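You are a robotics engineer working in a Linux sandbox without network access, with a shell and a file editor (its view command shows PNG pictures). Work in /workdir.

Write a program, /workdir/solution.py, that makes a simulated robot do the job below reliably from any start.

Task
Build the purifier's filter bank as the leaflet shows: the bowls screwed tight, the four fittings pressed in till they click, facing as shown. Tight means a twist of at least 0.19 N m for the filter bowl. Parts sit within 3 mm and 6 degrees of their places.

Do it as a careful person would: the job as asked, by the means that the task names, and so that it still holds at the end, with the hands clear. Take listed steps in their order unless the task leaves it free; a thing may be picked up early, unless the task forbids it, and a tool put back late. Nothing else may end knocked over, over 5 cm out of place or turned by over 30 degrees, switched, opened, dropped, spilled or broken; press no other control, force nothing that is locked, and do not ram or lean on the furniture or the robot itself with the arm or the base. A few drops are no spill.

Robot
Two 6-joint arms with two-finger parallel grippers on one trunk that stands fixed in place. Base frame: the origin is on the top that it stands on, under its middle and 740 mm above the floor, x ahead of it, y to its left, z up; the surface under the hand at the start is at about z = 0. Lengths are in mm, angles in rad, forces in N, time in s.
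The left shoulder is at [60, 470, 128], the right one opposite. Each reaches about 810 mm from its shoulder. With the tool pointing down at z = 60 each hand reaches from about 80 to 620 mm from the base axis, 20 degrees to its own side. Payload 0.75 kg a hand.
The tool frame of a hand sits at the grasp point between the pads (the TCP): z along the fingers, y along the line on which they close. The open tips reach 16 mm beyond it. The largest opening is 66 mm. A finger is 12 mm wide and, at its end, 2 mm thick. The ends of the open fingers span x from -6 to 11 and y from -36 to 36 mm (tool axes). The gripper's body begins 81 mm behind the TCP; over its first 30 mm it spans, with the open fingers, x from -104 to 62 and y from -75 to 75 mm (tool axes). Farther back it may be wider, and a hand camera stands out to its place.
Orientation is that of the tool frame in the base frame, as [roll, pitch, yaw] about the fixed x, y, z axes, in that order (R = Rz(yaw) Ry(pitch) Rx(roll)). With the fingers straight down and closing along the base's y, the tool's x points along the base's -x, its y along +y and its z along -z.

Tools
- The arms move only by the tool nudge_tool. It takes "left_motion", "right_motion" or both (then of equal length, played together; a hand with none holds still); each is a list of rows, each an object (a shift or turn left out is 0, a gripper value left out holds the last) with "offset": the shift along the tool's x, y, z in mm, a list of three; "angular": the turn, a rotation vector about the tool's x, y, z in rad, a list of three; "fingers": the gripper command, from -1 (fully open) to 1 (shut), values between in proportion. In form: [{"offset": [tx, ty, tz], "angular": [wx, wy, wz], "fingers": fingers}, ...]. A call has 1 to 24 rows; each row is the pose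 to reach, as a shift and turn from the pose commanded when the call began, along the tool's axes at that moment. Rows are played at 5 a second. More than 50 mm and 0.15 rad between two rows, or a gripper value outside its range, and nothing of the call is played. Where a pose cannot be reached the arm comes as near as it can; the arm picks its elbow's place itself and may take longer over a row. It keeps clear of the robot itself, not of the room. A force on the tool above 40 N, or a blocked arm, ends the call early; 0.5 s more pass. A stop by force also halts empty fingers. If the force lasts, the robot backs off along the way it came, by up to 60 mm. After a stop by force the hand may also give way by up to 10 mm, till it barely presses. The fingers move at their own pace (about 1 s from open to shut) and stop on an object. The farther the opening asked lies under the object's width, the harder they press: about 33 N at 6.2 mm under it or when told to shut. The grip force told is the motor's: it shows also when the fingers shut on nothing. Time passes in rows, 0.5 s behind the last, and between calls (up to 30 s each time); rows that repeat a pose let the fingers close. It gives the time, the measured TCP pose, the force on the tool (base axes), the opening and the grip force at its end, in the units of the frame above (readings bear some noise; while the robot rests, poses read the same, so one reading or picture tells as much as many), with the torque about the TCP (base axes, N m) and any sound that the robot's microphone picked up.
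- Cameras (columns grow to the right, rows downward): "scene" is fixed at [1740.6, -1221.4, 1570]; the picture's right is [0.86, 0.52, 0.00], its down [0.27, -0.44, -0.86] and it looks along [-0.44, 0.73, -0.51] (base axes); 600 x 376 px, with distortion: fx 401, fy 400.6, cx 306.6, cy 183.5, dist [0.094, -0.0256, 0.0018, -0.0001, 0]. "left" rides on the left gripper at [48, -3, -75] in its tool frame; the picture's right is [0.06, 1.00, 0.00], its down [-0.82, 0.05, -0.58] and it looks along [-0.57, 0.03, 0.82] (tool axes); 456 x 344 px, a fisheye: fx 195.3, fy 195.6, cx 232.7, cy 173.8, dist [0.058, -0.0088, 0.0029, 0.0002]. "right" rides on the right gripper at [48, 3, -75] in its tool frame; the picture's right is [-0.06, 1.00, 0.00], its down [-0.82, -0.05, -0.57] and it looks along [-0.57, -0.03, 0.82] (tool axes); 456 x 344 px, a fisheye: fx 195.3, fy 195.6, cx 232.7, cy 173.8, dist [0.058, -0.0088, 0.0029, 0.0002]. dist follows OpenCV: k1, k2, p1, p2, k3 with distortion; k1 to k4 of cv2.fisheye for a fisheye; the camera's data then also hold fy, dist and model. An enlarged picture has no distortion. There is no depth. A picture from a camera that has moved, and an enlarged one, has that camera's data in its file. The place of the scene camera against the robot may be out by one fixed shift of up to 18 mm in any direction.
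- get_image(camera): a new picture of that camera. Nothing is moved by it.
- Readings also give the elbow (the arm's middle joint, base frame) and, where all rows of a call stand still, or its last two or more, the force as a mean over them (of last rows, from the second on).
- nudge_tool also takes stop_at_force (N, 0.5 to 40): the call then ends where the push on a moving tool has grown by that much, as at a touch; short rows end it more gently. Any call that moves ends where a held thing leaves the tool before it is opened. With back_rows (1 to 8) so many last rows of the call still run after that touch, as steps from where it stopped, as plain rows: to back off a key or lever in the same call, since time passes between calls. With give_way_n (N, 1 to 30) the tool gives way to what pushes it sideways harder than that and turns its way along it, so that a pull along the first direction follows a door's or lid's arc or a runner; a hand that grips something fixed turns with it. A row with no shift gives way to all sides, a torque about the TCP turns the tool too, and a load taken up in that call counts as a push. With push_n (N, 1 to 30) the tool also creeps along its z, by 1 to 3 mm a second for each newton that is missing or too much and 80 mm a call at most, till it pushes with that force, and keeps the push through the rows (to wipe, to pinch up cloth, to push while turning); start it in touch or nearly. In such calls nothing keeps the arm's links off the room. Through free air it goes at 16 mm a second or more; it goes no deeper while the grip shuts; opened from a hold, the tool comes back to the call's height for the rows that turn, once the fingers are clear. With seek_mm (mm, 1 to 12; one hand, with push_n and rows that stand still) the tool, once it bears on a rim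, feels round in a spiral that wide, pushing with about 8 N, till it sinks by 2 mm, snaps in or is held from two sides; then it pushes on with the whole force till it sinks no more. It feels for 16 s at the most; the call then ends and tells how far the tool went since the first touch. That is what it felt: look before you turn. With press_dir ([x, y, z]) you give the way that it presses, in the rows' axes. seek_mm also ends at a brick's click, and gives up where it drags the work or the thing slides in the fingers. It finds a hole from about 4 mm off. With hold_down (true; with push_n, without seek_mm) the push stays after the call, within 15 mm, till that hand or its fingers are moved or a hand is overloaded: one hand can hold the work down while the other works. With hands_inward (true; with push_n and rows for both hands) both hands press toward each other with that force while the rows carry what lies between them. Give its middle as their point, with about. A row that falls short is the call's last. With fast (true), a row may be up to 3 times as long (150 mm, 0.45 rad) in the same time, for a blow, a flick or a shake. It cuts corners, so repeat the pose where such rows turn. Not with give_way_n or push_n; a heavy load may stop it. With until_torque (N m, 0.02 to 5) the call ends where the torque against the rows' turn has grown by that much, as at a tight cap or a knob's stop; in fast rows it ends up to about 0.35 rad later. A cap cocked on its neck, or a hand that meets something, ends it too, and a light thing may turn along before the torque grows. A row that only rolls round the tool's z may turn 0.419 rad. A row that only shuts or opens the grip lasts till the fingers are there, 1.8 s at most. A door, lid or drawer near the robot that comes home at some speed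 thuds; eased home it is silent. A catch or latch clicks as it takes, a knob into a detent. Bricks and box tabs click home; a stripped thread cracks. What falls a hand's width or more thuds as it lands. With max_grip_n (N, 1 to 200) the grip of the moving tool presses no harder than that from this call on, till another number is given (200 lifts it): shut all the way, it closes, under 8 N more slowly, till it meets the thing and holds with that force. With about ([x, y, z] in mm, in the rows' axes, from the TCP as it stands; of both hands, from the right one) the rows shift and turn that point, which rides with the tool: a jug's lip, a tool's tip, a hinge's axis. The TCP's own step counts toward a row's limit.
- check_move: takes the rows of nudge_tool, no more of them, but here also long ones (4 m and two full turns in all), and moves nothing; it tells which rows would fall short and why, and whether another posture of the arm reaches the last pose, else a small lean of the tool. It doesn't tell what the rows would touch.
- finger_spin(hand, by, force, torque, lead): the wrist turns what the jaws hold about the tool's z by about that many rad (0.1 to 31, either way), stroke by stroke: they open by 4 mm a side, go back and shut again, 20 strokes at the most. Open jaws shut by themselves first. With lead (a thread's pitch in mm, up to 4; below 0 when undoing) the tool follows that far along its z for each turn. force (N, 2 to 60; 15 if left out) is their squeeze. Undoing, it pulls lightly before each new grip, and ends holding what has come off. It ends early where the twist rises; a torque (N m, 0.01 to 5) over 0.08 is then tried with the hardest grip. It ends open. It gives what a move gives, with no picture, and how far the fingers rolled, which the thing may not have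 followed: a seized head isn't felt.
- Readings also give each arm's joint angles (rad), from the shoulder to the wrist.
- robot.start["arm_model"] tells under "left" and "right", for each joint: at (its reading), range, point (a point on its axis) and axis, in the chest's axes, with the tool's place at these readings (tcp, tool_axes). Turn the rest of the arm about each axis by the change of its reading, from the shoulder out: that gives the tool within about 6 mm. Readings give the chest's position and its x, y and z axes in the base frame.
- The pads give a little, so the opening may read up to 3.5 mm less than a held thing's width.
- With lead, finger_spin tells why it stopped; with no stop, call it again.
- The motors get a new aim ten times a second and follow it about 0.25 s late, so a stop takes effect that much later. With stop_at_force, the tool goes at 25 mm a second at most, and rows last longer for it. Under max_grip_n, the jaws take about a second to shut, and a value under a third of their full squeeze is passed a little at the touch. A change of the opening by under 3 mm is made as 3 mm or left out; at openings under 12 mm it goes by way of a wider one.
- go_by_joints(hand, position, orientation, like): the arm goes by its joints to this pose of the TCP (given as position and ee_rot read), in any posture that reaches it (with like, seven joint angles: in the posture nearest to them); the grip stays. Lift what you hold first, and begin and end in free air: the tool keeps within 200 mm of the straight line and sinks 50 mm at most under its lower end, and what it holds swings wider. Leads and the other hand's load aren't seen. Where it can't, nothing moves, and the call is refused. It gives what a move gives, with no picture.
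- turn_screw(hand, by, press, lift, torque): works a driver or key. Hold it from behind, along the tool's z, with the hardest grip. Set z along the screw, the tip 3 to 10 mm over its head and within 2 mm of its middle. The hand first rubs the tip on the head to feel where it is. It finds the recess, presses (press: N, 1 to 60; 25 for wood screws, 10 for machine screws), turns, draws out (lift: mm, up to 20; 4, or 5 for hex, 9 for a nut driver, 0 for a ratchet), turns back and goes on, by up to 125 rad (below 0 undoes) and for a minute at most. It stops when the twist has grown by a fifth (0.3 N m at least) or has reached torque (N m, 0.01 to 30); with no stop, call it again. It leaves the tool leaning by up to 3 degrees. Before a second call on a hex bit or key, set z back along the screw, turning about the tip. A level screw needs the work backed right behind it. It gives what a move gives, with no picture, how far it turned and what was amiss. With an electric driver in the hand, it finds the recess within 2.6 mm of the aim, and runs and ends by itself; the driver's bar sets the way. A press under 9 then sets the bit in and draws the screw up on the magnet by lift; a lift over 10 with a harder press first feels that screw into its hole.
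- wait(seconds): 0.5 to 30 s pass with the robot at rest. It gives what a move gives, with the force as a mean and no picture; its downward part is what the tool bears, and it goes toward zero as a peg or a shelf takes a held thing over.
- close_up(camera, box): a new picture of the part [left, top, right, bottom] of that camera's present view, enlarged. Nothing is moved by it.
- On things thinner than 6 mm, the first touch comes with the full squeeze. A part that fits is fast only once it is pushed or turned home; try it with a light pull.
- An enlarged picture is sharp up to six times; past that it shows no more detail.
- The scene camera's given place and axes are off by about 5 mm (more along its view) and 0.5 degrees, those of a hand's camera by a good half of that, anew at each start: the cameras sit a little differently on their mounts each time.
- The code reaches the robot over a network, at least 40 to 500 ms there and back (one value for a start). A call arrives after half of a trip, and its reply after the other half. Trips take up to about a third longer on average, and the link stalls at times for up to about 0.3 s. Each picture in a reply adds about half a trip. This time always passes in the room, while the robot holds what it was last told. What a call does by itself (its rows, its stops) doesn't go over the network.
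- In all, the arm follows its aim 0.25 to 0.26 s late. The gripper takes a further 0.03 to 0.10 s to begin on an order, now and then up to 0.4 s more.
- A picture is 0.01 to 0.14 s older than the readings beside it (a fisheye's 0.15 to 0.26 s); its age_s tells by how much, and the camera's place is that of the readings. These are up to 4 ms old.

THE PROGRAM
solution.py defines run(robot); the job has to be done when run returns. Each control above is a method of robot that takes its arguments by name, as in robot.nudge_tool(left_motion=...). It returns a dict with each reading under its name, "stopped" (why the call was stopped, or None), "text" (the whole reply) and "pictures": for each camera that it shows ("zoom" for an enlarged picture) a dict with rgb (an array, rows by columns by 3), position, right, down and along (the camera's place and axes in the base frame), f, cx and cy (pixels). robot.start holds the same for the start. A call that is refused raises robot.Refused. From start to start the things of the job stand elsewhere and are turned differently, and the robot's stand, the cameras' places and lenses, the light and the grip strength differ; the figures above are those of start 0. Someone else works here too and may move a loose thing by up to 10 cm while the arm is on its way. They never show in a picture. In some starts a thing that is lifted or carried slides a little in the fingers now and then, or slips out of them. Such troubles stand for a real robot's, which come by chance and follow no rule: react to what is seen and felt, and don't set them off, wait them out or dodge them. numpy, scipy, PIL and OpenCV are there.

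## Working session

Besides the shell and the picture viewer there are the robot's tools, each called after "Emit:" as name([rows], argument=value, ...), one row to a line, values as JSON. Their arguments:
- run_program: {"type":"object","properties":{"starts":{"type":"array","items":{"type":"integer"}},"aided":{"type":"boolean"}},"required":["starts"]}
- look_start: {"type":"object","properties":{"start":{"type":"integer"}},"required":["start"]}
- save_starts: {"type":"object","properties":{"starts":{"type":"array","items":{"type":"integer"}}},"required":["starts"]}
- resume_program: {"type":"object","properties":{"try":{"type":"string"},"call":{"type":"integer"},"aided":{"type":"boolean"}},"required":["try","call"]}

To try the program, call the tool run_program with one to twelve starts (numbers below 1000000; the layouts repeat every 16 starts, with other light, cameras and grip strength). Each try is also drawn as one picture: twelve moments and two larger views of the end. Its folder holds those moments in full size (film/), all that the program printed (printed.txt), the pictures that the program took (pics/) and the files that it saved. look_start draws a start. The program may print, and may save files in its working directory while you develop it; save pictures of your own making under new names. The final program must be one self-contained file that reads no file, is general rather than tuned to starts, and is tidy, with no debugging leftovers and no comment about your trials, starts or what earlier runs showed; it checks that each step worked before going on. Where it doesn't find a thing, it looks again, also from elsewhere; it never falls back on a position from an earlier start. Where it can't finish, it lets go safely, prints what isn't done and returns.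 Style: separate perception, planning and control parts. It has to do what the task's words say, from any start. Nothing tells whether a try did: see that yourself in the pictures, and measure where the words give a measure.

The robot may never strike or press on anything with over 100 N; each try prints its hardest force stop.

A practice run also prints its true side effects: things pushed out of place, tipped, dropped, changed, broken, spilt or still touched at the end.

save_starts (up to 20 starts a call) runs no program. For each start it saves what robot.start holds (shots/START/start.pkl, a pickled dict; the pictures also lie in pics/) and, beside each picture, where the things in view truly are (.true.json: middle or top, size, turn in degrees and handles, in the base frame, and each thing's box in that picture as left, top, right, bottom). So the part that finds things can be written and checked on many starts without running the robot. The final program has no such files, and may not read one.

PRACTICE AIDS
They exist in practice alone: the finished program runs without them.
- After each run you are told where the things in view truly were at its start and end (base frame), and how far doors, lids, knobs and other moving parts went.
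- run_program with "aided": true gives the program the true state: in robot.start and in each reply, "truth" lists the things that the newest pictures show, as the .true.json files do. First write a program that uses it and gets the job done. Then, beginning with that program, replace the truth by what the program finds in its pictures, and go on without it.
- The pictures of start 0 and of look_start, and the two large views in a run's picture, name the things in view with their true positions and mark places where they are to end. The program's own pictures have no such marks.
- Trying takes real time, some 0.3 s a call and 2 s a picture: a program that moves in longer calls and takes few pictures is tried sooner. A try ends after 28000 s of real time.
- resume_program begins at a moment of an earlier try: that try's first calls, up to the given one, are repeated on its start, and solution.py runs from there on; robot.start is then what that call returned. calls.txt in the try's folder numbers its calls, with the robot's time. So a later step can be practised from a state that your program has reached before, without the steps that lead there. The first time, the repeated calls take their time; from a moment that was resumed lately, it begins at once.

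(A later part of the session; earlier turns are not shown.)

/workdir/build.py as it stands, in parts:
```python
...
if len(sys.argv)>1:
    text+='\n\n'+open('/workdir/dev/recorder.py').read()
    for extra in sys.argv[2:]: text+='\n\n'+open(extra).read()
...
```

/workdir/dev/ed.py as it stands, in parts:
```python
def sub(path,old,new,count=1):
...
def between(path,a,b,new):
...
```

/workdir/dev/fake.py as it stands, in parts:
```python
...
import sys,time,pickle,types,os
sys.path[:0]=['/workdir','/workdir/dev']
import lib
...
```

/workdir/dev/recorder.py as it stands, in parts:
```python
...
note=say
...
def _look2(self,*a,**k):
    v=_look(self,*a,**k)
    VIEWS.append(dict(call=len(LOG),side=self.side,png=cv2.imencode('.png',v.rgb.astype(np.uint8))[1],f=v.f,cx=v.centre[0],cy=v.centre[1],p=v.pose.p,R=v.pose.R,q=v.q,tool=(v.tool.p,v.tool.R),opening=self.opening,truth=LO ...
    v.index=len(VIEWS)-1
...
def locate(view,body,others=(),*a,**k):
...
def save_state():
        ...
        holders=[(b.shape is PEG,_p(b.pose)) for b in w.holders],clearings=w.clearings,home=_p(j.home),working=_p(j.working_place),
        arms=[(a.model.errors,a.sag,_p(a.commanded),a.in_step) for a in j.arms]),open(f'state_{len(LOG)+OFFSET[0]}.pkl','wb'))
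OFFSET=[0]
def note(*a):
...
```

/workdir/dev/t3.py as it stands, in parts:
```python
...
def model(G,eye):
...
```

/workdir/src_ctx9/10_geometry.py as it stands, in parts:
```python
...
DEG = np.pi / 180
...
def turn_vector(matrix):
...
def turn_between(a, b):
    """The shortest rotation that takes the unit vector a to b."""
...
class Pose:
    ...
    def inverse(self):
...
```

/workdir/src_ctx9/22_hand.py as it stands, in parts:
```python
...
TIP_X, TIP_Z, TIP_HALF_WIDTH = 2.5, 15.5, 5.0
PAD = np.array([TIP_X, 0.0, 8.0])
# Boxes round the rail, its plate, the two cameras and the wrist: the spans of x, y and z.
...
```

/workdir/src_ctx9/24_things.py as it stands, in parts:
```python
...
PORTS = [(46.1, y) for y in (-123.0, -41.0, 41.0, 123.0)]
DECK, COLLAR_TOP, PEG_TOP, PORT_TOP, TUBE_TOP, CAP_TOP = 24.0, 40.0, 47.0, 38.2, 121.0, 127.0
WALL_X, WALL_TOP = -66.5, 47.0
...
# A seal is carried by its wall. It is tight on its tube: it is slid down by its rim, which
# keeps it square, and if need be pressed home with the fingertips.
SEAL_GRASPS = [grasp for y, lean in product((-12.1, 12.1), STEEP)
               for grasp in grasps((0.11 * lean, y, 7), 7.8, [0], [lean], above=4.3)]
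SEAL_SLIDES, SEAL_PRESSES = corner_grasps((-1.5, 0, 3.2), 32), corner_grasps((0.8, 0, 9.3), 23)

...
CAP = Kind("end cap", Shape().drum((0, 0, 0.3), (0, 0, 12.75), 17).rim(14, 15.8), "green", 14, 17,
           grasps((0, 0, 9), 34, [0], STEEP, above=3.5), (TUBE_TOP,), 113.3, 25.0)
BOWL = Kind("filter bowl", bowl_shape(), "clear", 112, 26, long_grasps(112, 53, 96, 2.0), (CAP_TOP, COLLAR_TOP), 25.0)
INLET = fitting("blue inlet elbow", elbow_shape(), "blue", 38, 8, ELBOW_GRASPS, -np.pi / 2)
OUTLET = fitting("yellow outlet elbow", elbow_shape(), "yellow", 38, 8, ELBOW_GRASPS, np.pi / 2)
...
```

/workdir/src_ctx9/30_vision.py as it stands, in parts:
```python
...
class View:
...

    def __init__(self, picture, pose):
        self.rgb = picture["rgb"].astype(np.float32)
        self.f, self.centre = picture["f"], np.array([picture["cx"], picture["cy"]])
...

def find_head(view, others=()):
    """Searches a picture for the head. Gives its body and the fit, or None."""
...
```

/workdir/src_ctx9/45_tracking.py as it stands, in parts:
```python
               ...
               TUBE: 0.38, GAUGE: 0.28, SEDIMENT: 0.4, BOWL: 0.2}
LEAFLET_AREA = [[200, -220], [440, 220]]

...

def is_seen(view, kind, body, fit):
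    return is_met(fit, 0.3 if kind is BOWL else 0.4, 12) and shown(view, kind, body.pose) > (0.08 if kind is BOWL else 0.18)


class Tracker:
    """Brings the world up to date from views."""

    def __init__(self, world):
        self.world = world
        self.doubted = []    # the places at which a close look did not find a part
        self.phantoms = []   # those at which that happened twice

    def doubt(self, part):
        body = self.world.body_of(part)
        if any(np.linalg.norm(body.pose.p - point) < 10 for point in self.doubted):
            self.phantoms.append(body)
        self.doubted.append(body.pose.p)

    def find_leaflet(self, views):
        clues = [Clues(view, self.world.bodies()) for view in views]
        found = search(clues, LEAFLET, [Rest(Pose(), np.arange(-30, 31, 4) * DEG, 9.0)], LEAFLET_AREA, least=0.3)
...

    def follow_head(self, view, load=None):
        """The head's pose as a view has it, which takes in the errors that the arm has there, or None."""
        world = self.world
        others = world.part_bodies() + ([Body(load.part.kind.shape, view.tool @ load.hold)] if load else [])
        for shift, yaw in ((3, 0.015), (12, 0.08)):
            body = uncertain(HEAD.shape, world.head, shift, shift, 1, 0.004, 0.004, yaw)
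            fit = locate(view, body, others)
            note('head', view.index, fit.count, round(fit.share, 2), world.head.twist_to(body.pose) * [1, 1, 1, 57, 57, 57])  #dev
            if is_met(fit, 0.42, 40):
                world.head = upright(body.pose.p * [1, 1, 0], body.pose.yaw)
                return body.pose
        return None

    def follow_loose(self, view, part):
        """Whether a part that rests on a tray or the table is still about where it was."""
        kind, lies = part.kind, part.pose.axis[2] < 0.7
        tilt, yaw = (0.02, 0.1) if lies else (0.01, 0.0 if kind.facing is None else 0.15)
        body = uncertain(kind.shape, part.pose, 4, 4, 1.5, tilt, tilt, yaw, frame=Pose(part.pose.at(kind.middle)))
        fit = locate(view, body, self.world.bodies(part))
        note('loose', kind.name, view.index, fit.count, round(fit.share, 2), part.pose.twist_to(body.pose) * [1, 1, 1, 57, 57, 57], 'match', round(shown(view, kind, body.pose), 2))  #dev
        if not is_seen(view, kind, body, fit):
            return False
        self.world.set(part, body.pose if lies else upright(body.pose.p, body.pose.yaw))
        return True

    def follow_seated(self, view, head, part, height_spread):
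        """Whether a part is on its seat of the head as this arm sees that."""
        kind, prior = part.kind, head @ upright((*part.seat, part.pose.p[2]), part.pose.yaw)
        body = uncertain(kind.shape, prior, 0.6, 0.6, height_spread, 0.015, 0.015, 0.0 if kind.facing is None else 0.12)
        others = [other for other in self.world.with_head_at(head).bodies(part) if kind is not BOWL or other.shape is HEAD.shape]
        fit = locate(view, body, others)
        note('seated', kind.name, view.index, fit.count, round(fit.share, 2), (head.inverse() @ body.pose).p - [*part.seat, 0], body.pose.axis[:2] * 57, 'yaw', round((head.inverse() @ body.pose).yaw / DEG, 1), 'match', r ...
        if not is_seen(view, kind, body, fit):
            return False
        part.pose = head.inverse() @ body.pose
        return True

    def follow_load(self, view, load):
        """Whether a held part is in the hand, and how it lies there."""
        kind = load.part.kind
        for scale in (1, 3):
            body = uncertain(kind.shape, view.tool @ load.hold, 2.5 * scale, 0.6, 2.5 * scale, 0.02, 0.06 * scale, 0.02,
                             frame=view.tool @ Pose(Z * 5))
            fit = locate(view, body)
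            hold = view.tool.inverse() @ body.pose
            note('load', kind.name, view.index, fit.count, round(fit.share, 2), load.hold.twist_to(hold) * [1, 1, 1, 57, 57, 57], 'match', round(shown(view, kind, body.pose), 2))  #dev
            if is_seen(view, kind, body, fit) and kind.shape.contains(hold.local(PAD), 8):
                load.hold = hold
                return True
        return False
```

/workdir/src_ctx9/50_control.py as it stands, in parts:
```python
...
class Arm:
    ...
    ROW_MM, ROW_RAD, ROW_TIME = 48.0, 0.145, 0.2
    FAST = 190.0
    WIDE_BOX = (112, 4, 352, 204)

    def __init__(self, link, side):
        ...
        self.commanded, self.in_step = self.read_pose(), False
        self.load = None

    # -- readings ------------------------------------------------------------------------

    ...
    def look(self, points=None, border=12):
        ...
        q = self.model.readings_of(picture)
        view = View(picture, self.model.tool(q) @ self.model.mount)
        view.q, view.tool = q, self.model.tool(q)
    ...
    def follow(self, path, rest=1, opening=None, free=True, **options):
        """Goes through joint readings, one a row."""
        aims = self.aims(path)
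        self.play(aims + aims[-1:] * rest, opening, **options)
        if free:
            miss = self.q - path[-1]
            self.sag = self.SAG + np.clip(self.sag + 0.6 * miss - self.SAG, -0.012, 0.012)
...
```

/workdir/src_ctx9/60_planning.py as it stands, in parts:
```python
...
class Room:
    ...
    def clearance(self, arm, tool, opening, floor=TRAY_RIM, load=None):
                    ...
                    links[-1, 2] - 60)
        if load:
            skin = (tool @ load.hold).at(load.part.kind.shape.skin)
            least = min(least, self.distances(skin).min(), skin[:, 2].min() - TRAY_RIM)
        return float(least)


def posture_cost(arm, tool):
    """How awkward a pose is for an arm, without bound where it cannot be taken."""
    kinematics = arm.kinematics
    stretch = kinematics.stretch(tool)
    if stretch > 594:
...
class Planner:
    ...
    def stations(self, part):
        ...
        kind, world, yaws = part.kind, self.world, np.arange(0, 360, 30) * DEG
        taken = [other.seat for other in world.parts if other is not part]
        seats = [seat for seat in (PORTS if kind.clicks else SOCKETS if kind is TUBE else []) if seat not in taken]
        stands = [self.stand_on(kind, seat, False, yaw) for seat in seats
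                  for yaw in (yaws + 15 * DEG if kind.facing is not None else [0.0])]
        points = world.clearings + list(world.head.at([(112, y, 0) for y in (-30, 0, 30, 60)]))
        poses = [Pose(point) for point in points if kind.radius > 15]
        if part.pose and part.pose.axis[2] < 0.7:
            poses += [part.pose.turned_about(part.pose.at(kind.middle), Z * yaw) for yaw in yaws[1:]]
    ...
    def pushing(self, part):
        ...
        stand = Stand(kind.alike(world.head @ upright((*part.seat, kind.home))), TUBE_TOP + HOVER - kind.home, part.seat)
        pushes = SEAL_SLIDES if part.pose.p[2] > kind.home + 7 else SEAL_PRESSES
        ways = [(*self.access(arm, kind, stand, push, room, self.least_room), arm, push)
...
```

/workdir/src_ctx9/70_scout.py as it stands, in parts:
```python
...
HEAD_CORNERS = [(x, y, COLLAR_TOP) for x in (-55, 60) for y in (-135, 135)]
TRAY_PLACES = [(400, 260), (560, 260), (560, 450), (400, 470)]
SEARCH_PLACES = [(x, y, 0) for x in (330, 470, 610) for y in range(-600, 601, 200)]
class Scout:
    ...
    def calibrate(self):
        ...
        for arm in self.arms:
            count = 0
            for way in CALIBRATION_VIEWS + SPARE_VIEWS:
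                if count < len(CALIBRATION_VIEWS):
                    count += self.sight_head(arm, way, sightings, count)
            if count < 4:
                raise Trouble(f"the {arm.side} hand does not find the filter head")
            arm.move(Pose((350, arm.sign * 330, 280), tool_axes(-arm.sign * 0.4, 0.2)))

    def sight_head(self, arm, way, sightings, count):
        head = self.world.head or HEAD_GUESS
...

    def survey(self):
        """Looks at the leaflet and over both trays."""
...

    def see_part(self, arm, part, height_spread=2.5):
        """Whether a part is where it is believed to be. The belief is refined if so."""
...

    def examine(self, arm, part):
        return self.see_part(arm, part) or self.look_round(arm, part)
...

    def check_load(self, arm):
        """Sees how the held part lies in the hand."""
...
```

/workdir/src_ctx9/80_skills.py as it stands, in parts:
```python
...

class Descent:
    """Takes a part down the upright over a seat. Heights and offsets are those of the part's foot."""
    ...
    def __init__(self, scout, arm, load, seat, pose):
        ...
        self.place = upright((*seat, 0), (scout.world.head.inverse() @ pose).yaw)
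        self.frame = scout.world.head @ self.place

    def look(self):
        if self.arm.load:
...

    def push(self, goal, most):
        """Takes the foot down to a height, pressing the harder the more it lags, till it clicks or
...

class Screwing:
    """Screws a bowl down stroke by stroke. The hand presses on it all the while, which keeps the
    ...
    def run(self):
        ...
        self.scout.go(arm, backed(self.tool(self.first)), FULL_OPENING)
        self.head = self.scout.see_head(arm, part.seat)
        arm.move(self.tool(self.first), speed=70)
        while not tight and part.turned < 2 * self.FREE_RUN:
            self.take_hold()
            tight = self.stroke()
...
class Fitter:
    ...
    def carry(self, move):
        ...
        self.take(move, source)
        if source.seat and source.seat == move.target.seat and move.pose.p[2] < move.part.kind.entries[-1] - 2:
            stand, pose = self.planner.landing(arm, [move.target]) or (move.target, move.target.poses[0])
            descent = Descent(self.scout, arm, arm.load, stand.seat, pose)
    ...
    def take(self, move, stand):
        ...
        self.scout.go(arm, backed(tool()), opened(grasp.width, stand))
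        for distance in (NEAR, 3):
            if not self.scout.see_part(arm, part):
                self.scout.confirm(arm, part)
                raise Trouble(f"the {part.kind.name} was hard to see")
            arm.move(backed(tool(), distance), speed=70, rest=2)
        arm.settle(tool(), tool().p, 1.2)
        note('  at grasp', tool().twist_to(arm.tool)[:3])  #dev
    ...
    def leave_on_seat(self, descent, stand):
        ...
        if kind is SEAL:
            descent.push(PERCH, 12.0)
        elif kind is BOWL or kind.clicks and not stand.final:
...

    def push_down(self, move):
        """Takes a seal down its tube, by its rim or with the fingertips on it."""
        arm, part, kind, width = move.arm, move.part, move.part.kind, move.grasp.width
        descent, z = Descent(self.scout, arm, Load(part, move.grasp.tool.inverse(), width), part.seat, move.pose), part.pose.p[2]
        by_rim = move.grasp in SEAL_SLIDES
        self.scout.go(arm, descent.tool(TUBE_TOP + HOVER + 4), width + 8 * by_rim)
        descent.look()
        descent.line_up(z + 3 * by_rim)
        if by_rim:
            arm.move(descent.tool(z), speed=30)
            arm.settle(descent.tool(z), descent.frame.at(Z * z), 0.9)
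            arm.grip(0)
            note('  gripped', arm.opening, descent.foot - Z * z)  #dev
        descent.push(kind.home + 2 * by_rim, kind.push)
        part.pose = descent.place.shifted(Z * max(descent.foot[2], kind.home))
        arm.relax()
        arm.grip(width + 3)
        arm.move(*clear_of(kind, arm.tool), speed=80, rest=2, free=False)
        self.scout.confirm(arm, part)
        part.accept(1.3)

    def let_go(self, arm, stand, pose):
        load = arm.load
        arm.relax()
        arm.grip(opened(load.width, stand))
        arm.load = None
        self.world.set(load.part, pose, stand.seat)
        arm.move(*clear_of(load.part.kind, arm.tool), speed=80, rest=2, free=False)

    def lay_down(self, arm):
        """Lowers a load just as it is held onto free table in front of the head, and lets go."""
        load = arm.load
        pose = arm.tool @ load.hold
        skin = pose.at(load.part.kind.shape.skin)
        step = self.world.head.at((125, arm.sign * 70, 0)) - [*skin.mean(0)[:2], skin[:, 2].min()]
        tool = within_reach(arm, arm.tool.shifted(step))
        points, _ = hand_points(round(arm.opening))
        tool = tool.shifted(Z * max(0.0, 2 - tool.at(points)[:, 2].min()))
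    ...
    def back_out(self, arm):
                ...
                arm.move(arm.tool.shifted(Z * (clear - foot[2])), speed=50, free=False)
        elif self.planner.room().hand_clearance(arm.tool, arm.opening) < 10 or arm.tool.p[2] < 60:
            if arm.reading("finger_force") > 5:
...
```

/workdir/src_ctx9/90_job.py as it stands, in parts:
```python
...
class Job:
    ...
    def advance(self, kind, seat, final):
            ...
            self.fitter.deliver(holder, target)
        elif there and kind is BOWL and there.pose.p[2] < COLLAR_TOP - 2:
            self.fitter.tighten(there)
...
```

```bash
cd /workdir; cat dev/ed.py; cat > /tmp/e1.py <<'E'
import sys; sys.path.insert(0,'/workdir/dev')
from ed import *
# ---- white balance
sub('30_vision.py','''def find_head(view, others=()):''','''def colour_cast(view, head):
    """The tint that a view gives to the white head: the logarithms of its colours against green."""
    outside = np.ones_like(view.clear)
    view.cover(head.at(list(product((-52, 52), (-128, 128), [DECK]))), outside)
    pixels = cv2.blur(view.rgb, (3, 3))[(outside == 0) & (view.clear > 0)]
    levels = np.log(pixels[(pixels.max(1) < 215) & (pixels.min(1) > 70)] + 10)
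    return np.median(levels - levels[:, 1:2], axis=0) if len(levels) > 300 else np.zeros(3)


def find_head(view, others=()):''')
sub('30_vision.py','''    def __init__(self, picture, pose):
        self.rgb = picture["rgb"].astype(np.float32)''','''    def __init__(self, picture, pose, cast=np.zeros(3)):
        self.rgb = np.maximum((picture["rgb"] + 10.0) * np.exp(-cast) - 10, 0).astype(np.float32)''')
sub('50_control.py','''        self.load = None

    # -- readings''','''        self.load, self.cast = None, np.zeros(3)

    # -- readings''')
sub('50_control.py','view = View(picture, self.model.tool(q) @ self.model.mount)','view = View(picture, self.model.tool(q) @ self.model.mount, self.cast)')
sub('70_scout.py','''            count = 0
            for way in CALIBRATION_VIEWS + SPARE_VIEWS:
                if count < len(CALIBRATION_VIEWS):
                    count += self.sight_head(arm, way, sightings, count)
            if count < 4:
                raise Trouble(f"the {arm.side} hand does not find the filter head")
''','''            casts = []
            for way in CALIBRATION_VIEWS + SPARE_VIEWS:
                if len(casts) < len(CALIBRATION_VIEWS):
                    self.sight_head(arm, way, sightings, casts)
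            if len(casts) < 4:
                raise Trouble(f"the {arm.side} hand does not find the filter head")
            arm.cast = np.median(casts, axis=0) - USUAL_CAST
            note('cast', arm.side, (100 * arm.cast).round())  #dev
''')
between('70_scout.py','    def sight_head(','    def survey(','''    def sight_head(self, arm, way, sightings, casts):
        """Adds what one more view of the head tells about an arm and its camera."""
        head = self.world.head or HEAD_GUESS
        arm.move(viewpoint(arm, head.at(Z * COLLAR_TOP), *way), rest=2)
        view = arm.look(head.at(HEAD_CORNERS), 15 if casts else 45)
        body, fit = uncertain(HEAD.shape, head, 4, 4, 4, 0.02, 0.02, 0.02), Fit()
        if len(casts) >= 2:
            fit = fit_body(view, body, (), (14, 10, 6, 4, 3))
        if not is_met(fit, 0.55):
            body, fit = find_head(view) or (body, fit)
        if is_met(fit, 0.5):
            sightings.append(Sighting.of(arm.model, view.q, view, body, fit))
            casts.append(colour_cast(view, body.pose))
            guess = self.world.head or upright(body.pose.p * [1, 1, 0], body.pose.yaw)
            self.world.head = calibrate([other.model for other in self.arms], sightings, guess)[0]
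            note('calib', arm.side, fit.count, round(fit.share, 2), self.world.head.p, round(self.world.head.yaw / DEG, 1))  #dev

''')
sub('70_scout.py','''TRAY_PLACES =''','''USUAL_CAST = np.array([0.0, 0.0, -0.02])   # the tint of the head's white for which the colours are told apart
TRAY_PLACES =''')
# ---- blocked moves
sub('50_control.py','''        if free:
            miss = self.q - path[-1]''','''        if free and self.reading("wrist_force")[2] > self.BLOCKED:
            raise Stopped(f"the {self.side} hand has met something")
        if free:
            miss = self.q - path[-1]''')
sub('50_control.py','''    FAST = 190.0
''','''    FAST = 190.0
    BLOCKED = 12.0   # the upward force in N that friction alone does not account for
''')
sub('50_control.py','"""Goes through joint readings, one a row."""','"""Goes through joint readings, one a row. A free move is one that is not meant to touch."""')
# ---- tracking
between('45_tracking.py','def is_seen(','class Tracker:','''def is_seen(view, kind, body, fit):
    return is_met(fit, LEAST_SHARE.get(kind, 0.4), 12) and shown(view, kind, body.pose) > (0.08 if kind is BOWL else 0.18)


def likeliest(view, kind, guesses, others=()):
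    """The pose of a part that a view bears out best, or None. The first guess has the benefit of
    the doubt, and the others are tried only while none fits well."""
    best = (0.0, None)
    for rank, body in enumerate(guesses):
        prior = body.pose  #dev
        fit = locate(view, body, others)
        note('  fit', kind.name, view.index, rank, fit.count, round(fit.share, 2), prior.twist_to(body.pose) * [1, 1, 1, 57, 57, 57], 'match', round(shown(view, kind, body.pose), 2)) if rank < 2 else None  #dev
        if is_seen(view, kind, body, fit):
            best = max(best, (fit.share - 0.05 * (rank > 0), body.pose), key=lambda pair: pair[0])
        if best[0] > SURE_SHARE:
            break
    return best[1]


''')
sub('45_tracking.py','''LEAFLET_AREA =''','''# The share of its edges from which on a part counts as seen, if not the usual one, and as beyond doubt.
LEAST_SHARE, SURE_SHARE = {BOWL: 0.33, INLET: 0.56, OUTLET: 0.56, SEAL: 0.5}, 0.68
LEAFLET_AREA =''')
between('45_tracking.py','    def follow_head(','    def follow_loose(','''    def follow_head(self, view, load=None):
        """The head's pose as a view has it, which takes in the errors that the arm has there, or None.
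        Where little of it shows, that has to fit the better."""
        world = self.world
        others = world.part_bodies() + ([Body(load.part.kind.shape, view.tool @ load.hold)] if load else [])
        count = len(visible_edges(view, Body(HEAD.shape, world.head), others)[0])
        for shift, yaw in ((3, 0.015), (12, 0.08)) if count >= 45 else ((1.5, 0.007),):
            body = uncertain(HEAD.shape, world.head, shift, shift, 1, 0.004, 0.004, yaw)
            fit = locate(view, body, others)
            note('head', view.index, fit.count, round(fit.share, 2), world.head.twist_to(body.pose) * [1, 1, 1, 57, 57, 57])  #dev
            if is_met(fit, 0.42, 40) or is_met(fit, 0.58, 12):
                world.head = upright(body.pose.p * [1, 1, 0], body.pose.yaw)
                return body.pose
        return world.head if count < 14 else None

''')
s=open('/workdir/src/45_tracking.py').read()
s=s[:s.index('    def follow_loose(')]+'''    def follow_loose(self, view, part):
        """Whether a part that rests on a tray or the table is still about where it was."""
        kind, lies = part.kind, part.pose.axis[2] < 0.7
        tilt, yaw = (0.02, 0.1) if lies else (0.01, 0.0 if kind.facing is None else 0.15)
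        body = uncertain(kind.shape, part.pose, 4, 4, 1.5, tilt, tilt, yaw, frame=Pose(part.pose.at(kind.middle)))
        pose = likeliest(view, kind, [body], self.world.bodies(part))
        note('loose', kind.name, view.index, pose and part.pose.twist_to(pose) * [1, 1, 1, 57, 57, 57])  #dev
        if pose:
            self.world.set(part, pose if lies else upright(pose.p, pose.yaw))
        return bool(pose)

    def follow_seated(self, view, head, part, anywhere=False):
        """Whether a part is on its seat of the head as this arm sees that. It may sit askew, a fitting
        may have turned, and a seal may be anywhere along its tube."""
        kind, z = part.kind, part.pose.p[2]
        ways = [(z, 0, 0.015, 2.5), (z, 0, 0.1, 4)]
        if kind.facing is not None:
            ways += [(z, yaw, 0.015, 2.5) for yaw in sorted(range(-160, 181, 20), key=abs)[1:]]
        if kind is SEAL and anywhere:
            ways += [(height, 0, 0.1, 4) for height in np.arange(kind.home, TUBE_TOP, 12)]
        spin = 0.0 if kind.facing is None else 0.12
        guesses = (uncertain(kind.shape, head @ upright((*part.seat, height), part.pose.yaw + yaw * DEG),
                             0.6 + 6 * tilt, 0.6 + 6 * tilt, rise, tilt, tilt, spin) for height, yaw, tilt, rise in ways)
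        others = [other for other in self.world.with_head_at(head).bodies(part) if kind is not BOWL or other.shape is HEAD.shape]
        pose = likeliest(view, kind, guesses, others)
        if pose:
            part.pose = head.inverse() @ pose
        note('seated', kind.name, view.index, pose and (part.pose.p - [*part.seat, 0], part.pose.axis[:2] * 57, 'yaw', round(part.pose.yaw / DEG, 1)))  #dev
        return bool(pose)

    def follow_load(self, view, load):
        """Whether a held part is in the hand, and how it lies there."""
        kind, spin = load.part.kind, 0.02 if load.part.kind.facing is None else 0.05
        guesses = (uncertain(kind.shape, view.tool @ load.hold, 2.5 * scale, 0.6, 2.5 * scale, 0.02, 0.06 * scale, spin * scale,
                             frame=view.tool @ Pose(Z * 5)) for scale in (0.7, 3))
        pose = likeliest(view, kind, guesses)
        hold = pose and view.tool.inverse() @ pose
        note('load', kind.name, view.index, pose and load.hold.twist_to(hold) * [1, 1, 1, 57, 57, 57])  #dev
        if hold and any(kind.shape.contains(hold.local(point), 8) for point in PADS):
            load.hold = hold
            return True
        return False

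'''
open('/workdir/src/45_tracking.py','w').write(s)
sub('22_hand.py','PAD = np.array([TIP_X, 0.0, 8.0])','PADS = np.array([[TIP_X, 0.0, z] for z in (-5.0, 5.0, TIP_Z)])')
between('70_scout.py','    def see_part(','    def examine(','''    def see_part(self, arm, part, anywhere=False):
        """Whether a part is where it is believed to be. The belief is refined if so."""
        head = self.see_head(arm, part.seat) if part.seat else None
        pose = self.world.pose_of(part)
        skin = pose.at(part.kind.shape.skin)
        if part.seat and part.kind.facing is not None:
            skin = np.vstack([skin, circle(pose.at(Z * 30), Z, 22, 8)])
        rises = (DECK - pose.p[2], TUBE_TOP - pose.p[2]) if anywhere else (-5, 5)
        view = arm.look(np.vstack([skin + Z * rise for rise in rises]), 14)
        return self.tracker.follow_seated(view, head, part, anywhere) if part.seat else self.tracker.follow_loose(view, part)

    def look_round(self, arm, part):
        """Whether a part is where it is believed to be, as seen from one of several sides."""
        anywhere, looks = part.kind is SEAL and bool(part.seat), 0
        middle = self.world.head.at((*part.seat, 85)) if anywhere else self.world.pose_of(part).at(part.kind.middle)
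        for other, heading in product((arm, self.planner.other(arm)), (0.0, 0.7, -0.5)):
            if looks < 3 and self.go_to_see(other, middle, 110 + part.kind.height / 2, heading, 0.15):
                looks += 1
                if self.see_part(other, part, anywhere):
                    return True
        return False

''')
# ---- things
sub('24_things.py','''DECK, COLLAR_TOP, PEG_TOP, PORT_TOP, TUBE_TOP, CAP_TOP = 24.0, 40.0, 47.0, 38.2, 121.0, 127.0''','''DECK, COLLAR_TOP, PEG_TOP, PORT_TOP = 24.0, 40.0, 47.0, 38.2
CARTRIDGE_TOP, TUBE_TOP, CAP_TOP = 113.3, 121.0, 127.0''')
sub('24_things.py','''long_grasps(112, 53, 96, 2.0), (CAP_TOP, COLLAR_TOP), 25.0)''','''long_grasps(112, 53, 96, 2.0),
            (CAP_TOP, CARTRIDGE_TOP, COLLAR_TOP), 25.0)''')
sub('24_things.py','(TUBE_TOP,), 113.3, 25.0)','(TUBE_TOP,), CARTRIDGE_TOP, 25.0)')
sub('24_things.py','corner_grasps((-1.5, 0, 3.2), 32)','corner_grasps((-4.5, 0, -1.5), 32)')
sub('24_things.py','''# keeps it square, and if need be pressed home with the fingertips.''','''# keeps it square, and pressed home with the fingertips.''')
sub('60_planning.py','part.pose.p[2] > kind.home + 7 else','part.pose.p[2] > kind.home + 6 else')
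sub('60_planning.py','''        taken = [other.seat for other in world.parts if other is not part]
        seats = [seat for seat in (PORTS if kind.clicks else SOCKETS if kind is TUBE else []) if seat not in taken]
        stands = [self.stand_on(kind, seat, False, yaw) for seat in seats
                  for yaw in (yaws + 15 * DEG if kind.facing is not None else [0.0])]
''','''        taken = [other.seat for other in world.parts if other is not part]
        seats = [seat for seat in (PORTS if kind.clicks else SOCKETS if kind is TUBE else []) if seat not in taken]
        stands = [self.stand_on(kind, seat, False, yaw) for seat in ([part.seat] if part.clicked else seats)
                  for yaw in (yaws + 15 * DEG if kind.facing is not None else [0.0])]
        if part.clicked:
            return stands
''')
# ---- skills
between('80_skills.py','    def push(self, goal, most):','class Screwing:','''    def shove(self, goal, force, step=STEP):
        """Presses one step on toward a height. Tells whether the part stuck, and the force by which it lags."""
        start = self.foot[2]
        end = max(start - step, min(goal, start) - 2)
        with suppress(Stopped):
            self.arm.press([self.tool(z, self.aside) for z in np.linspace(start, end, 4)[1:]], self.point, force)
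        foot = self.foot
        note('  push', round(force, 1), foot, 'lag', round(foot[2] - end, 1), 'aside', self.aside[:2], 'F', self.arm.reading('wrist_force'), self.arm.opening, self.arm.link.sounds)  #dev
        self.aside = np.clip(self.aside - 0.5 * foot * [1, 1, 0], -4, 4)
        return start - foot[2] < 1.2, self.arm.hardness(self.point) * (foot[2] - end)

    def slide(self, goal, force, most):
        """Takes a tight part down to a height, or till it sticks under the most force that it may get."""
        lag = np.inf
        while self.foot[2] > goal + 1:
            stuck, lag = self.shove(goal, force, self.STEP if lag < 3 else self.STEP / 2)
            if stuck and force > most - 1:
                return
            force = np.clip(force + max(lag, 3 if stuck else -3), 0, most)

    def push(self, goal, most):
        """Takes the foot down to a height, pressing the harder the more it lags, till it clicks or
        stands up to a firm press. Tells whether it got there."""
        force, enough = 0.0, self.FIRM
        self.arm.link.sounds = ""
        while self.foot[2] > goal - 8:
            stuck, lag = self.shove(goal, force)
            if self.kind.clicks and self.arm.link.sounds:
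                return True
            there = self.foot[2] < goal + 2 and not self.kind.clicks
            if stuck and force > (min(enough, most) if there else most) - 1:
                return there
            enough = enough if stuck else force + self.FIRM
            force = np.clip(force + max(lag, self.FIRM if stuck else -self.FIRM), 0, most)
        return False


''')
sub('80_skills.py','''        self.frame = scout.world.head @ self.place

''','''        self.frame, self.aside = scout.world.head @ self.place, np.zeros(3)

''')
sub('80_skills.py','''        self.head = self.scout.see_head(arm, part.seat)
        arm.move(self.tool(self.first), speed=70)
''','''        self.head = self.scout.see_head(arm, part.seat)
        arm.move(backed(self.tool(self.first), NEAR), speed=70)
        close_in(arm, self.tool(self.first), 0)
''')
sub('80_skills.py','''class Descent:''','''def close_in(arm, tool, short):
    """From where the fingers are just clear of a part, goes on till some way short of a grasp."""
    arm.settle(backed(tool, NEAR), backed(tool, NEAR).p, 2.0)
    arm.move(backed(tool, short), speed=70, rest=2)


class Descent:''')
sub('80_skills.py','''        for distance in (NEAR, 3):
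            if not self.scout.see_part(arm, part):
                self.scout.confirm(arm, part)
                raise Trouble(f"the {part.kind.name} was hard to see")
            arm.move(backed(tool(), distance), speed=70, rest=2)
        arm.settle(''','''        self.scout.watch(arm, part)
        arm.move(backed(tool(), NEAR), speed=70, rest=2)
        self.scout.watch(arm, part)
        close_in(arm, tool(), 3)
        arm.settle(''')
sub('70_scout.py','''    def check_load(''','''    def watch(self, arm, part):
        """Makes sure that a hand on its way to a part sees it, and much as it was."""
        before = part.pose
        if not self.see_part(arm, part):
            self.confirm(arm, part)
            raise Trouble(f"the {part.kind.name} was hard to see")
        if np.linalg.norm(before.twist_to(part.pose)[3:]) > 14 * DEG:
            raise Trouble(f"the {part.kind.name} has turned")

    def check_load(''')
sub('80_skills.py','''        if source.seat and source.seat == move.target.seat and move.pose.p[2] < move.part.kind.entries[-1] - 2:
''','''        if source.seat and source.seat == move.target.seat and is_engaged(move.part.kind, move.pose.p[2]):
''')
sub('80_skills.py','''class Descent:''','''def is_engaged(kind, z):
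    """Whether a part whose foot is at some height over its seat may hold fast enough to lift the head."""
    return kind is not BOWL and z < kind.entries[-1] - 2


class Descent:''')
sub('80_skills.py','descent.push(PERCH, 12.0)','descent.slide(PERCH - 1.5, 0.0, 10.0)')
between('80_skills.py','    def push_down(','    def let_go(','''    def push_down(self, move):
        """Takes a seal down its tube, by its rim or with the fingertips on it."""
        arm, part, kind, width = move.arm, move.part, move.part.kind, move.grasp.width
        descent, z = Descent(self.scout, arm, Load(part, move.grasp.tool.inverse(), width), part.seat, move.pose), part.pose.p[2]
        by_rim = move.grasp in SEAL_SLIDES
        self.scout.go(arm, descent.tool(TUBE_TOP + HOVER + 4), width + 8 * by_rim)
        descent.look()
        descent.line_up(z + 7 * by_rim)
        if by_rim:
            self.grip_squarely(descent, z)
            descent.slide(kind.home + 3.5, 6.0, 26.0)
        else:
            descent.push(kind.home, kind.push)
        part.pose = descent.place.shifted(Z * max(descent.foot[2], kind.home))
        arm.relax()
        arm.grip(width + 2.5)
        arm.move(*clear_of(kind, arm.tool), speed=80, rest=2, free=False)
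        self.scout.confirm(arm, part)
        part.accept(1.3)

    def grip_squarely(self, descent, z):
        """Grips a seal on its tube. One that is wedged askew is set level by a turn about the jaws'
        line, to or from a pose that leans more."""
        arm, load, tool = descent.arm, descent.load, descent.tool(z)
        middle, jaws = descent.frame.at(Z * z + SEAL.middle), tool.R[:, 1]
        slant = turn_vector(turn_between(Z, self.world.pose_of(load.part).axis)) @ jaws
        slant *= abs(slant) > 6 * DEG
        first, second = (tool.turned_about(middle, jaws * min(way * slant, 0)) for way in (1, -1))
        arm.move(first, speed=30)
        arm.settle(first, middle, 0.9)
        arm.grip(0)
        note('  gripped', arm.opening, descent.foot - Z * z, 'slant', round(slant / DEG))  #dev
        if slant:
            arm.move(second, speed=40, free=False)
            load.hold = second.inverse() @ descent.frame @ Pose(Z * z)

''')
between('80_skills.py','        if load:\n            foot = self.world.head.local','        elif self.planner.room().hand','''        if load:
            kind, pose = load.part.kind, arm.tool @ load.hold
            foot = self.world.head.local(pose.p)
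            seat = next((seat for seat in SOCKETS + PORTS if np.linalg.norm(foot[:2] - seat) < 7), None)
            clear = max(kind.entries) + HOVER if np.all(np.abs(foot[:2]) < (70, 150)) else 40
            if seat and is_engaged(kind, foot[2]):
                self.let_go(arm, Stand([], seat=seat), pose)
            elif foot[2] < clear:
                arm.move(arm.tool.shifted(Z * (clear - foot[2])), speed=50, free=False)
''')
sub('90_job.py','''        elif there and kind is BOWL and there.pose.p[2] < COLLAR_TOP - 2:''','''        elif there and kind is BOWL and (there.turned or there.pose.p[2] < THREAD_START + 3 and there.pose.axis[2] > np.cos(4.5 * DEG)):''')
sub('/workdir/dev/recorder.py','v.rgb.astype(np.uint8))[1]','np.clip(v.rgb,0,255).astype(np.uint8))[1]') if False else None
E
python3 /tmp/e1.py; sed -i 's/v.rgb.astype(np.uint8))\[1\]/np.clip(v.rgb.round(),0,255).astype(np.uint8))[1]/; s/arms=\[(a.model.errors,a.sag,_p(a.commanded),a.in_step) for/arms=[(a.model.errors,a.sag,_p(a.commanded),a.in_step,a.cast) for/; s/for a,(e,sag,c,step) in zip(j.arms,s\[.arms.\]): a.model.errors,a.sag,a.commanded,a.in_step=e,sag,_u(c),step/for a,(e,sag,c,step,*cast) in zip(j.arms,s["arms"]): a.model.errors,a.sag,a.commanded,a.in_step,a.cast=e,sag,_u(c),step,(cast or [np.zeros(3)])[0]/' dev/recorder.py; python3 build.py dev; cat build.py; cat dev/fake.py | head -60
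```

```text
def sub(path,old,new,count=1):
    path='/workdir/src/'+path
    s=open(path).read(); assert old in s,(path,old); open(path,'w').write(s.replace(old,new,count))
def between(path,a,b,new):
    path='/workdir/src/'+path
    s=open(path).read(); i=s.index(a); j=s.index(b,i) if b else len(s); open(path,'w').write(s[:i]+new+s[j:])
"""build.py [dev]: joins src/*.py into solution.py; with 'dev' the #dev lines stay and the recorder is appended."""
import sys,glob
parts=[open(f).read().strip('\n') for f in sorted(glob.glob('/workdir/src/*.py'))]
text='\n\n\n'.join(parts)+'\n'
open('/workdir/dev/lib.py','w').write(text+'\n\ndef note(*a): pass\n')
if len(sys.argv)>1:
    text+='\n\n'+open('/workdir/dev/recorder.py').read()
    for extra in sys.argv[2:]: text+='\n\n'+open(extra).read()
    text+='\n\nrun=recorded(run)\n'
else: text=''.join(l for l in text.splitlines(True) if '#dev' not in l)
open('/workdir/solution.py','w').write(text)
compile(text,'solution.py','exec')
"""runs the whole job against a kinematic fake: fake.py start.."""
import sys,time,pickle,types,os
sys.path[:0]=['/workdir','/workdir/dev']
import lib
from lib import *
from tools import load
np.set_printoptions(suppress=True,linewidth=200,precision=1)
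class Fake:
    class Refused(Exception): pass
    def __init__(s,k):
        s.start=load(k); s.r=dict(s.start); s.t=0; s.calls=0; s.pics=0; s.least={}
        s.kin={d:Kinematics(np.add(s.start['chest position'],s.start['arm_model'][d]['point'][1])) for d in ('left','right')}
        s.cmd={d:Pose(s.r[d+'_position'],Rotation.from_euler('xyz',s.r[d+'_ee_rot']).as_matrix()) for d in s.kin}
        s.q={d:s.kin[d].inverse(s.cmd[d]) for d in s.kin}
    def to(s,d,pose):
        s.cmd[d]=pose; aim=s.kin[d].inverse(pose)+Arm.SAG
        assert s.kin[d].stretch(pose)<604,('reach',s.kin[d].stretch(pose))
        s.q[d]=np.clip(s.q[d],aim-Arm.BAND,aim+Arm.BAND); p=s.kin[d].forward(s.q[d])
        s.r[d+'_position']=p.p; s.r[d+'_ee_rot']=Rotation.from_matrix(p.R).as_euler('xyz')
    def reply(s,dt): s.t+=dt; s.calls+=1; s.r.update(stopped=None,time=s.t); return dict(s.r)
    def go_by_joints(s,hand,position,orientation): s.to(hand,Pose(position,Rotation.from_euler('xyz',orientation).as_matrix())); return s.reply(2)
    def nudge_tool(s,**k):
        for d in s.kin:
            base=s.cmd[d]; last=base
            for row in k.get(d+'_motion',[]):
                p=base@Pose(row['offset'],turn(row['angular'])); tw=last.twist_to(p); last=p
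                assert np.linalg.norm(tw[:3])<50 and np.linalg.norm(tw[3:])<.15
                s.to(d,p); n=len(k[d+'_motion'])
                if 'fingers' in row: s.r[d+'_grip_width']=33*(1-row['fingers']) or s.width-1.3
        return s.reply(.8+.2*n)
def main(k):
    robot=Fake(k); job=Job(robot); w=job.world; d=pickle.load(open(f'/workdir/dev/world{k}.pkl','rb')); sc=job.scout
    def calib():
        w.head=Pose(*d['head'])
        for a in job.arms: a.travel(parking(a))
    def survey():
        w.leaflet=Pose(*d['leaflet'])
        for n,p,R in d['parts']: next(x for x in w.parts if x.kind.name==n and x.pose is None).pose=Pose(p,R)
        sc.tracker.note_trays()
    def pic(r):
        def f(*a,**k): robot.pics+=1; robot.t+=.5; return r(*a)
        return f
    sc.calibrate=calib; sc.survey=survey; sc.see_head=pic(lambda *a:w.head); sc.see_part=pic(lambda *a:True); sc.check_load=pic(lambda *a:None)
    take=job.fitter.take; tighten=job.fitter.tighten; count=[0]
    def take2(m,s): robot.width=m.grasp.width; take(m,s)
    def tighten2(p): robot.width=53; count[0]=p; tighten(p)
    job.fitter.take=take2; job.fitter.tighten=tighten2
    def twist(self): return .7 if count[0].turned>915*DEG else .05
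    Arm.twist=property(twist)
    def push(self,goal,most): self.lower(goal); return True
    Descent.push=push
    down=job.fitter.push_down
    def down2(m): robot.width=32; down(m); m.part.done=True; m.part.pose=upright((*m.part.seat,25))
    job.fitter.push_down=down2
    path=job.planner.path
    def path2(arm,goal,op):
        qs=path(arm,goal,op); room=job.planner.room_with_other_arm(arm)
        c=[room.clearance(arm,arm.model.tool(q),max(op,arm.opening),load=arm.load) for q in qs]
        if min(c)<min(c[0],c[-1],12)-1.5 or min(c)<3 or len(qs)>45: print('   path',arm.side,len(qs),'clear',round(min(c),1),round(c[0],1),round(c[-1],1),last[0])
        return qs
```

```bash
cd /workdir && ls src dev && wc -c src/* && cat dev/opt.py
```

```text
dev:
__pycache__
ba.py
base.py
bowl_loads.pkl
c1.py
c2.py
calls.py
ct.py
dry.py
e1.py
e2.py
e3.py
e4.py
e5.py
e6.py
e7.py
e8.py
ed.py
fake.py
fitstats.py
lg.sh
lib.py
o1.txt
o2.txt
opt.py
recorder.py
seals.py
sealtilt.py
setup.py
sf.py
showv.py
sm.sh
t1.py
t10.py
t11.py
t12.py
t13.py
t14.py
t15.py
t16.py
t17.py
t18.py
t19.py
t2.py
t20.py
t21.py
t22.py
t23.py
t24.py
t25.py
t26.py
t27.py
t28.py
t29.py
t3.py
t30.py
t31.py
t32.py
t33.py
t34.py
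t35.py
t36.py
t37.py
t4.py
t40.py
t41.py
t42.py
t5.py
t6.py
t7.py
t8.py
t9.py
tr.sh
truth.py
tv.py
vis0.py
why.py
world0.pkl
world1.pkl
world11.pkl
world13.pkl
world14.pkl
world15.pkl
world2.pkl
world3.pkl
world5.pkl
world6.pkl
world7.pkl
world9.pkl
x_bowl.py
x_end.py
x_seal.py

src:
00_head.py
10_geometry.py
20_shapes.py
22_hand.py
24_things.py
30_vision.py
35_search.py
40_calibration.py
45_tracking.py
50_control.py
60_planning.py
70_scout.py
80_skills.py
90_job.py
   656 src/00_head.py
  5197 src/10_geometry.py
  7112 src/20_shapes.py
  4252 src/22_hand.py
 11623 src/24_things.py
 11178 src/30_vision.py
  9082 src/35_search.py
  3112 src/40_calibration.py
  8447 src/45_tracking.py
 10695 src/50_control.py
 18102 src/60_planning.py
 10531 src/70_scout.py
 19174 src/80_skills.py
  6570 src/90_job.py
125731 total
OPT.update(MAX_TIME=2300)
```

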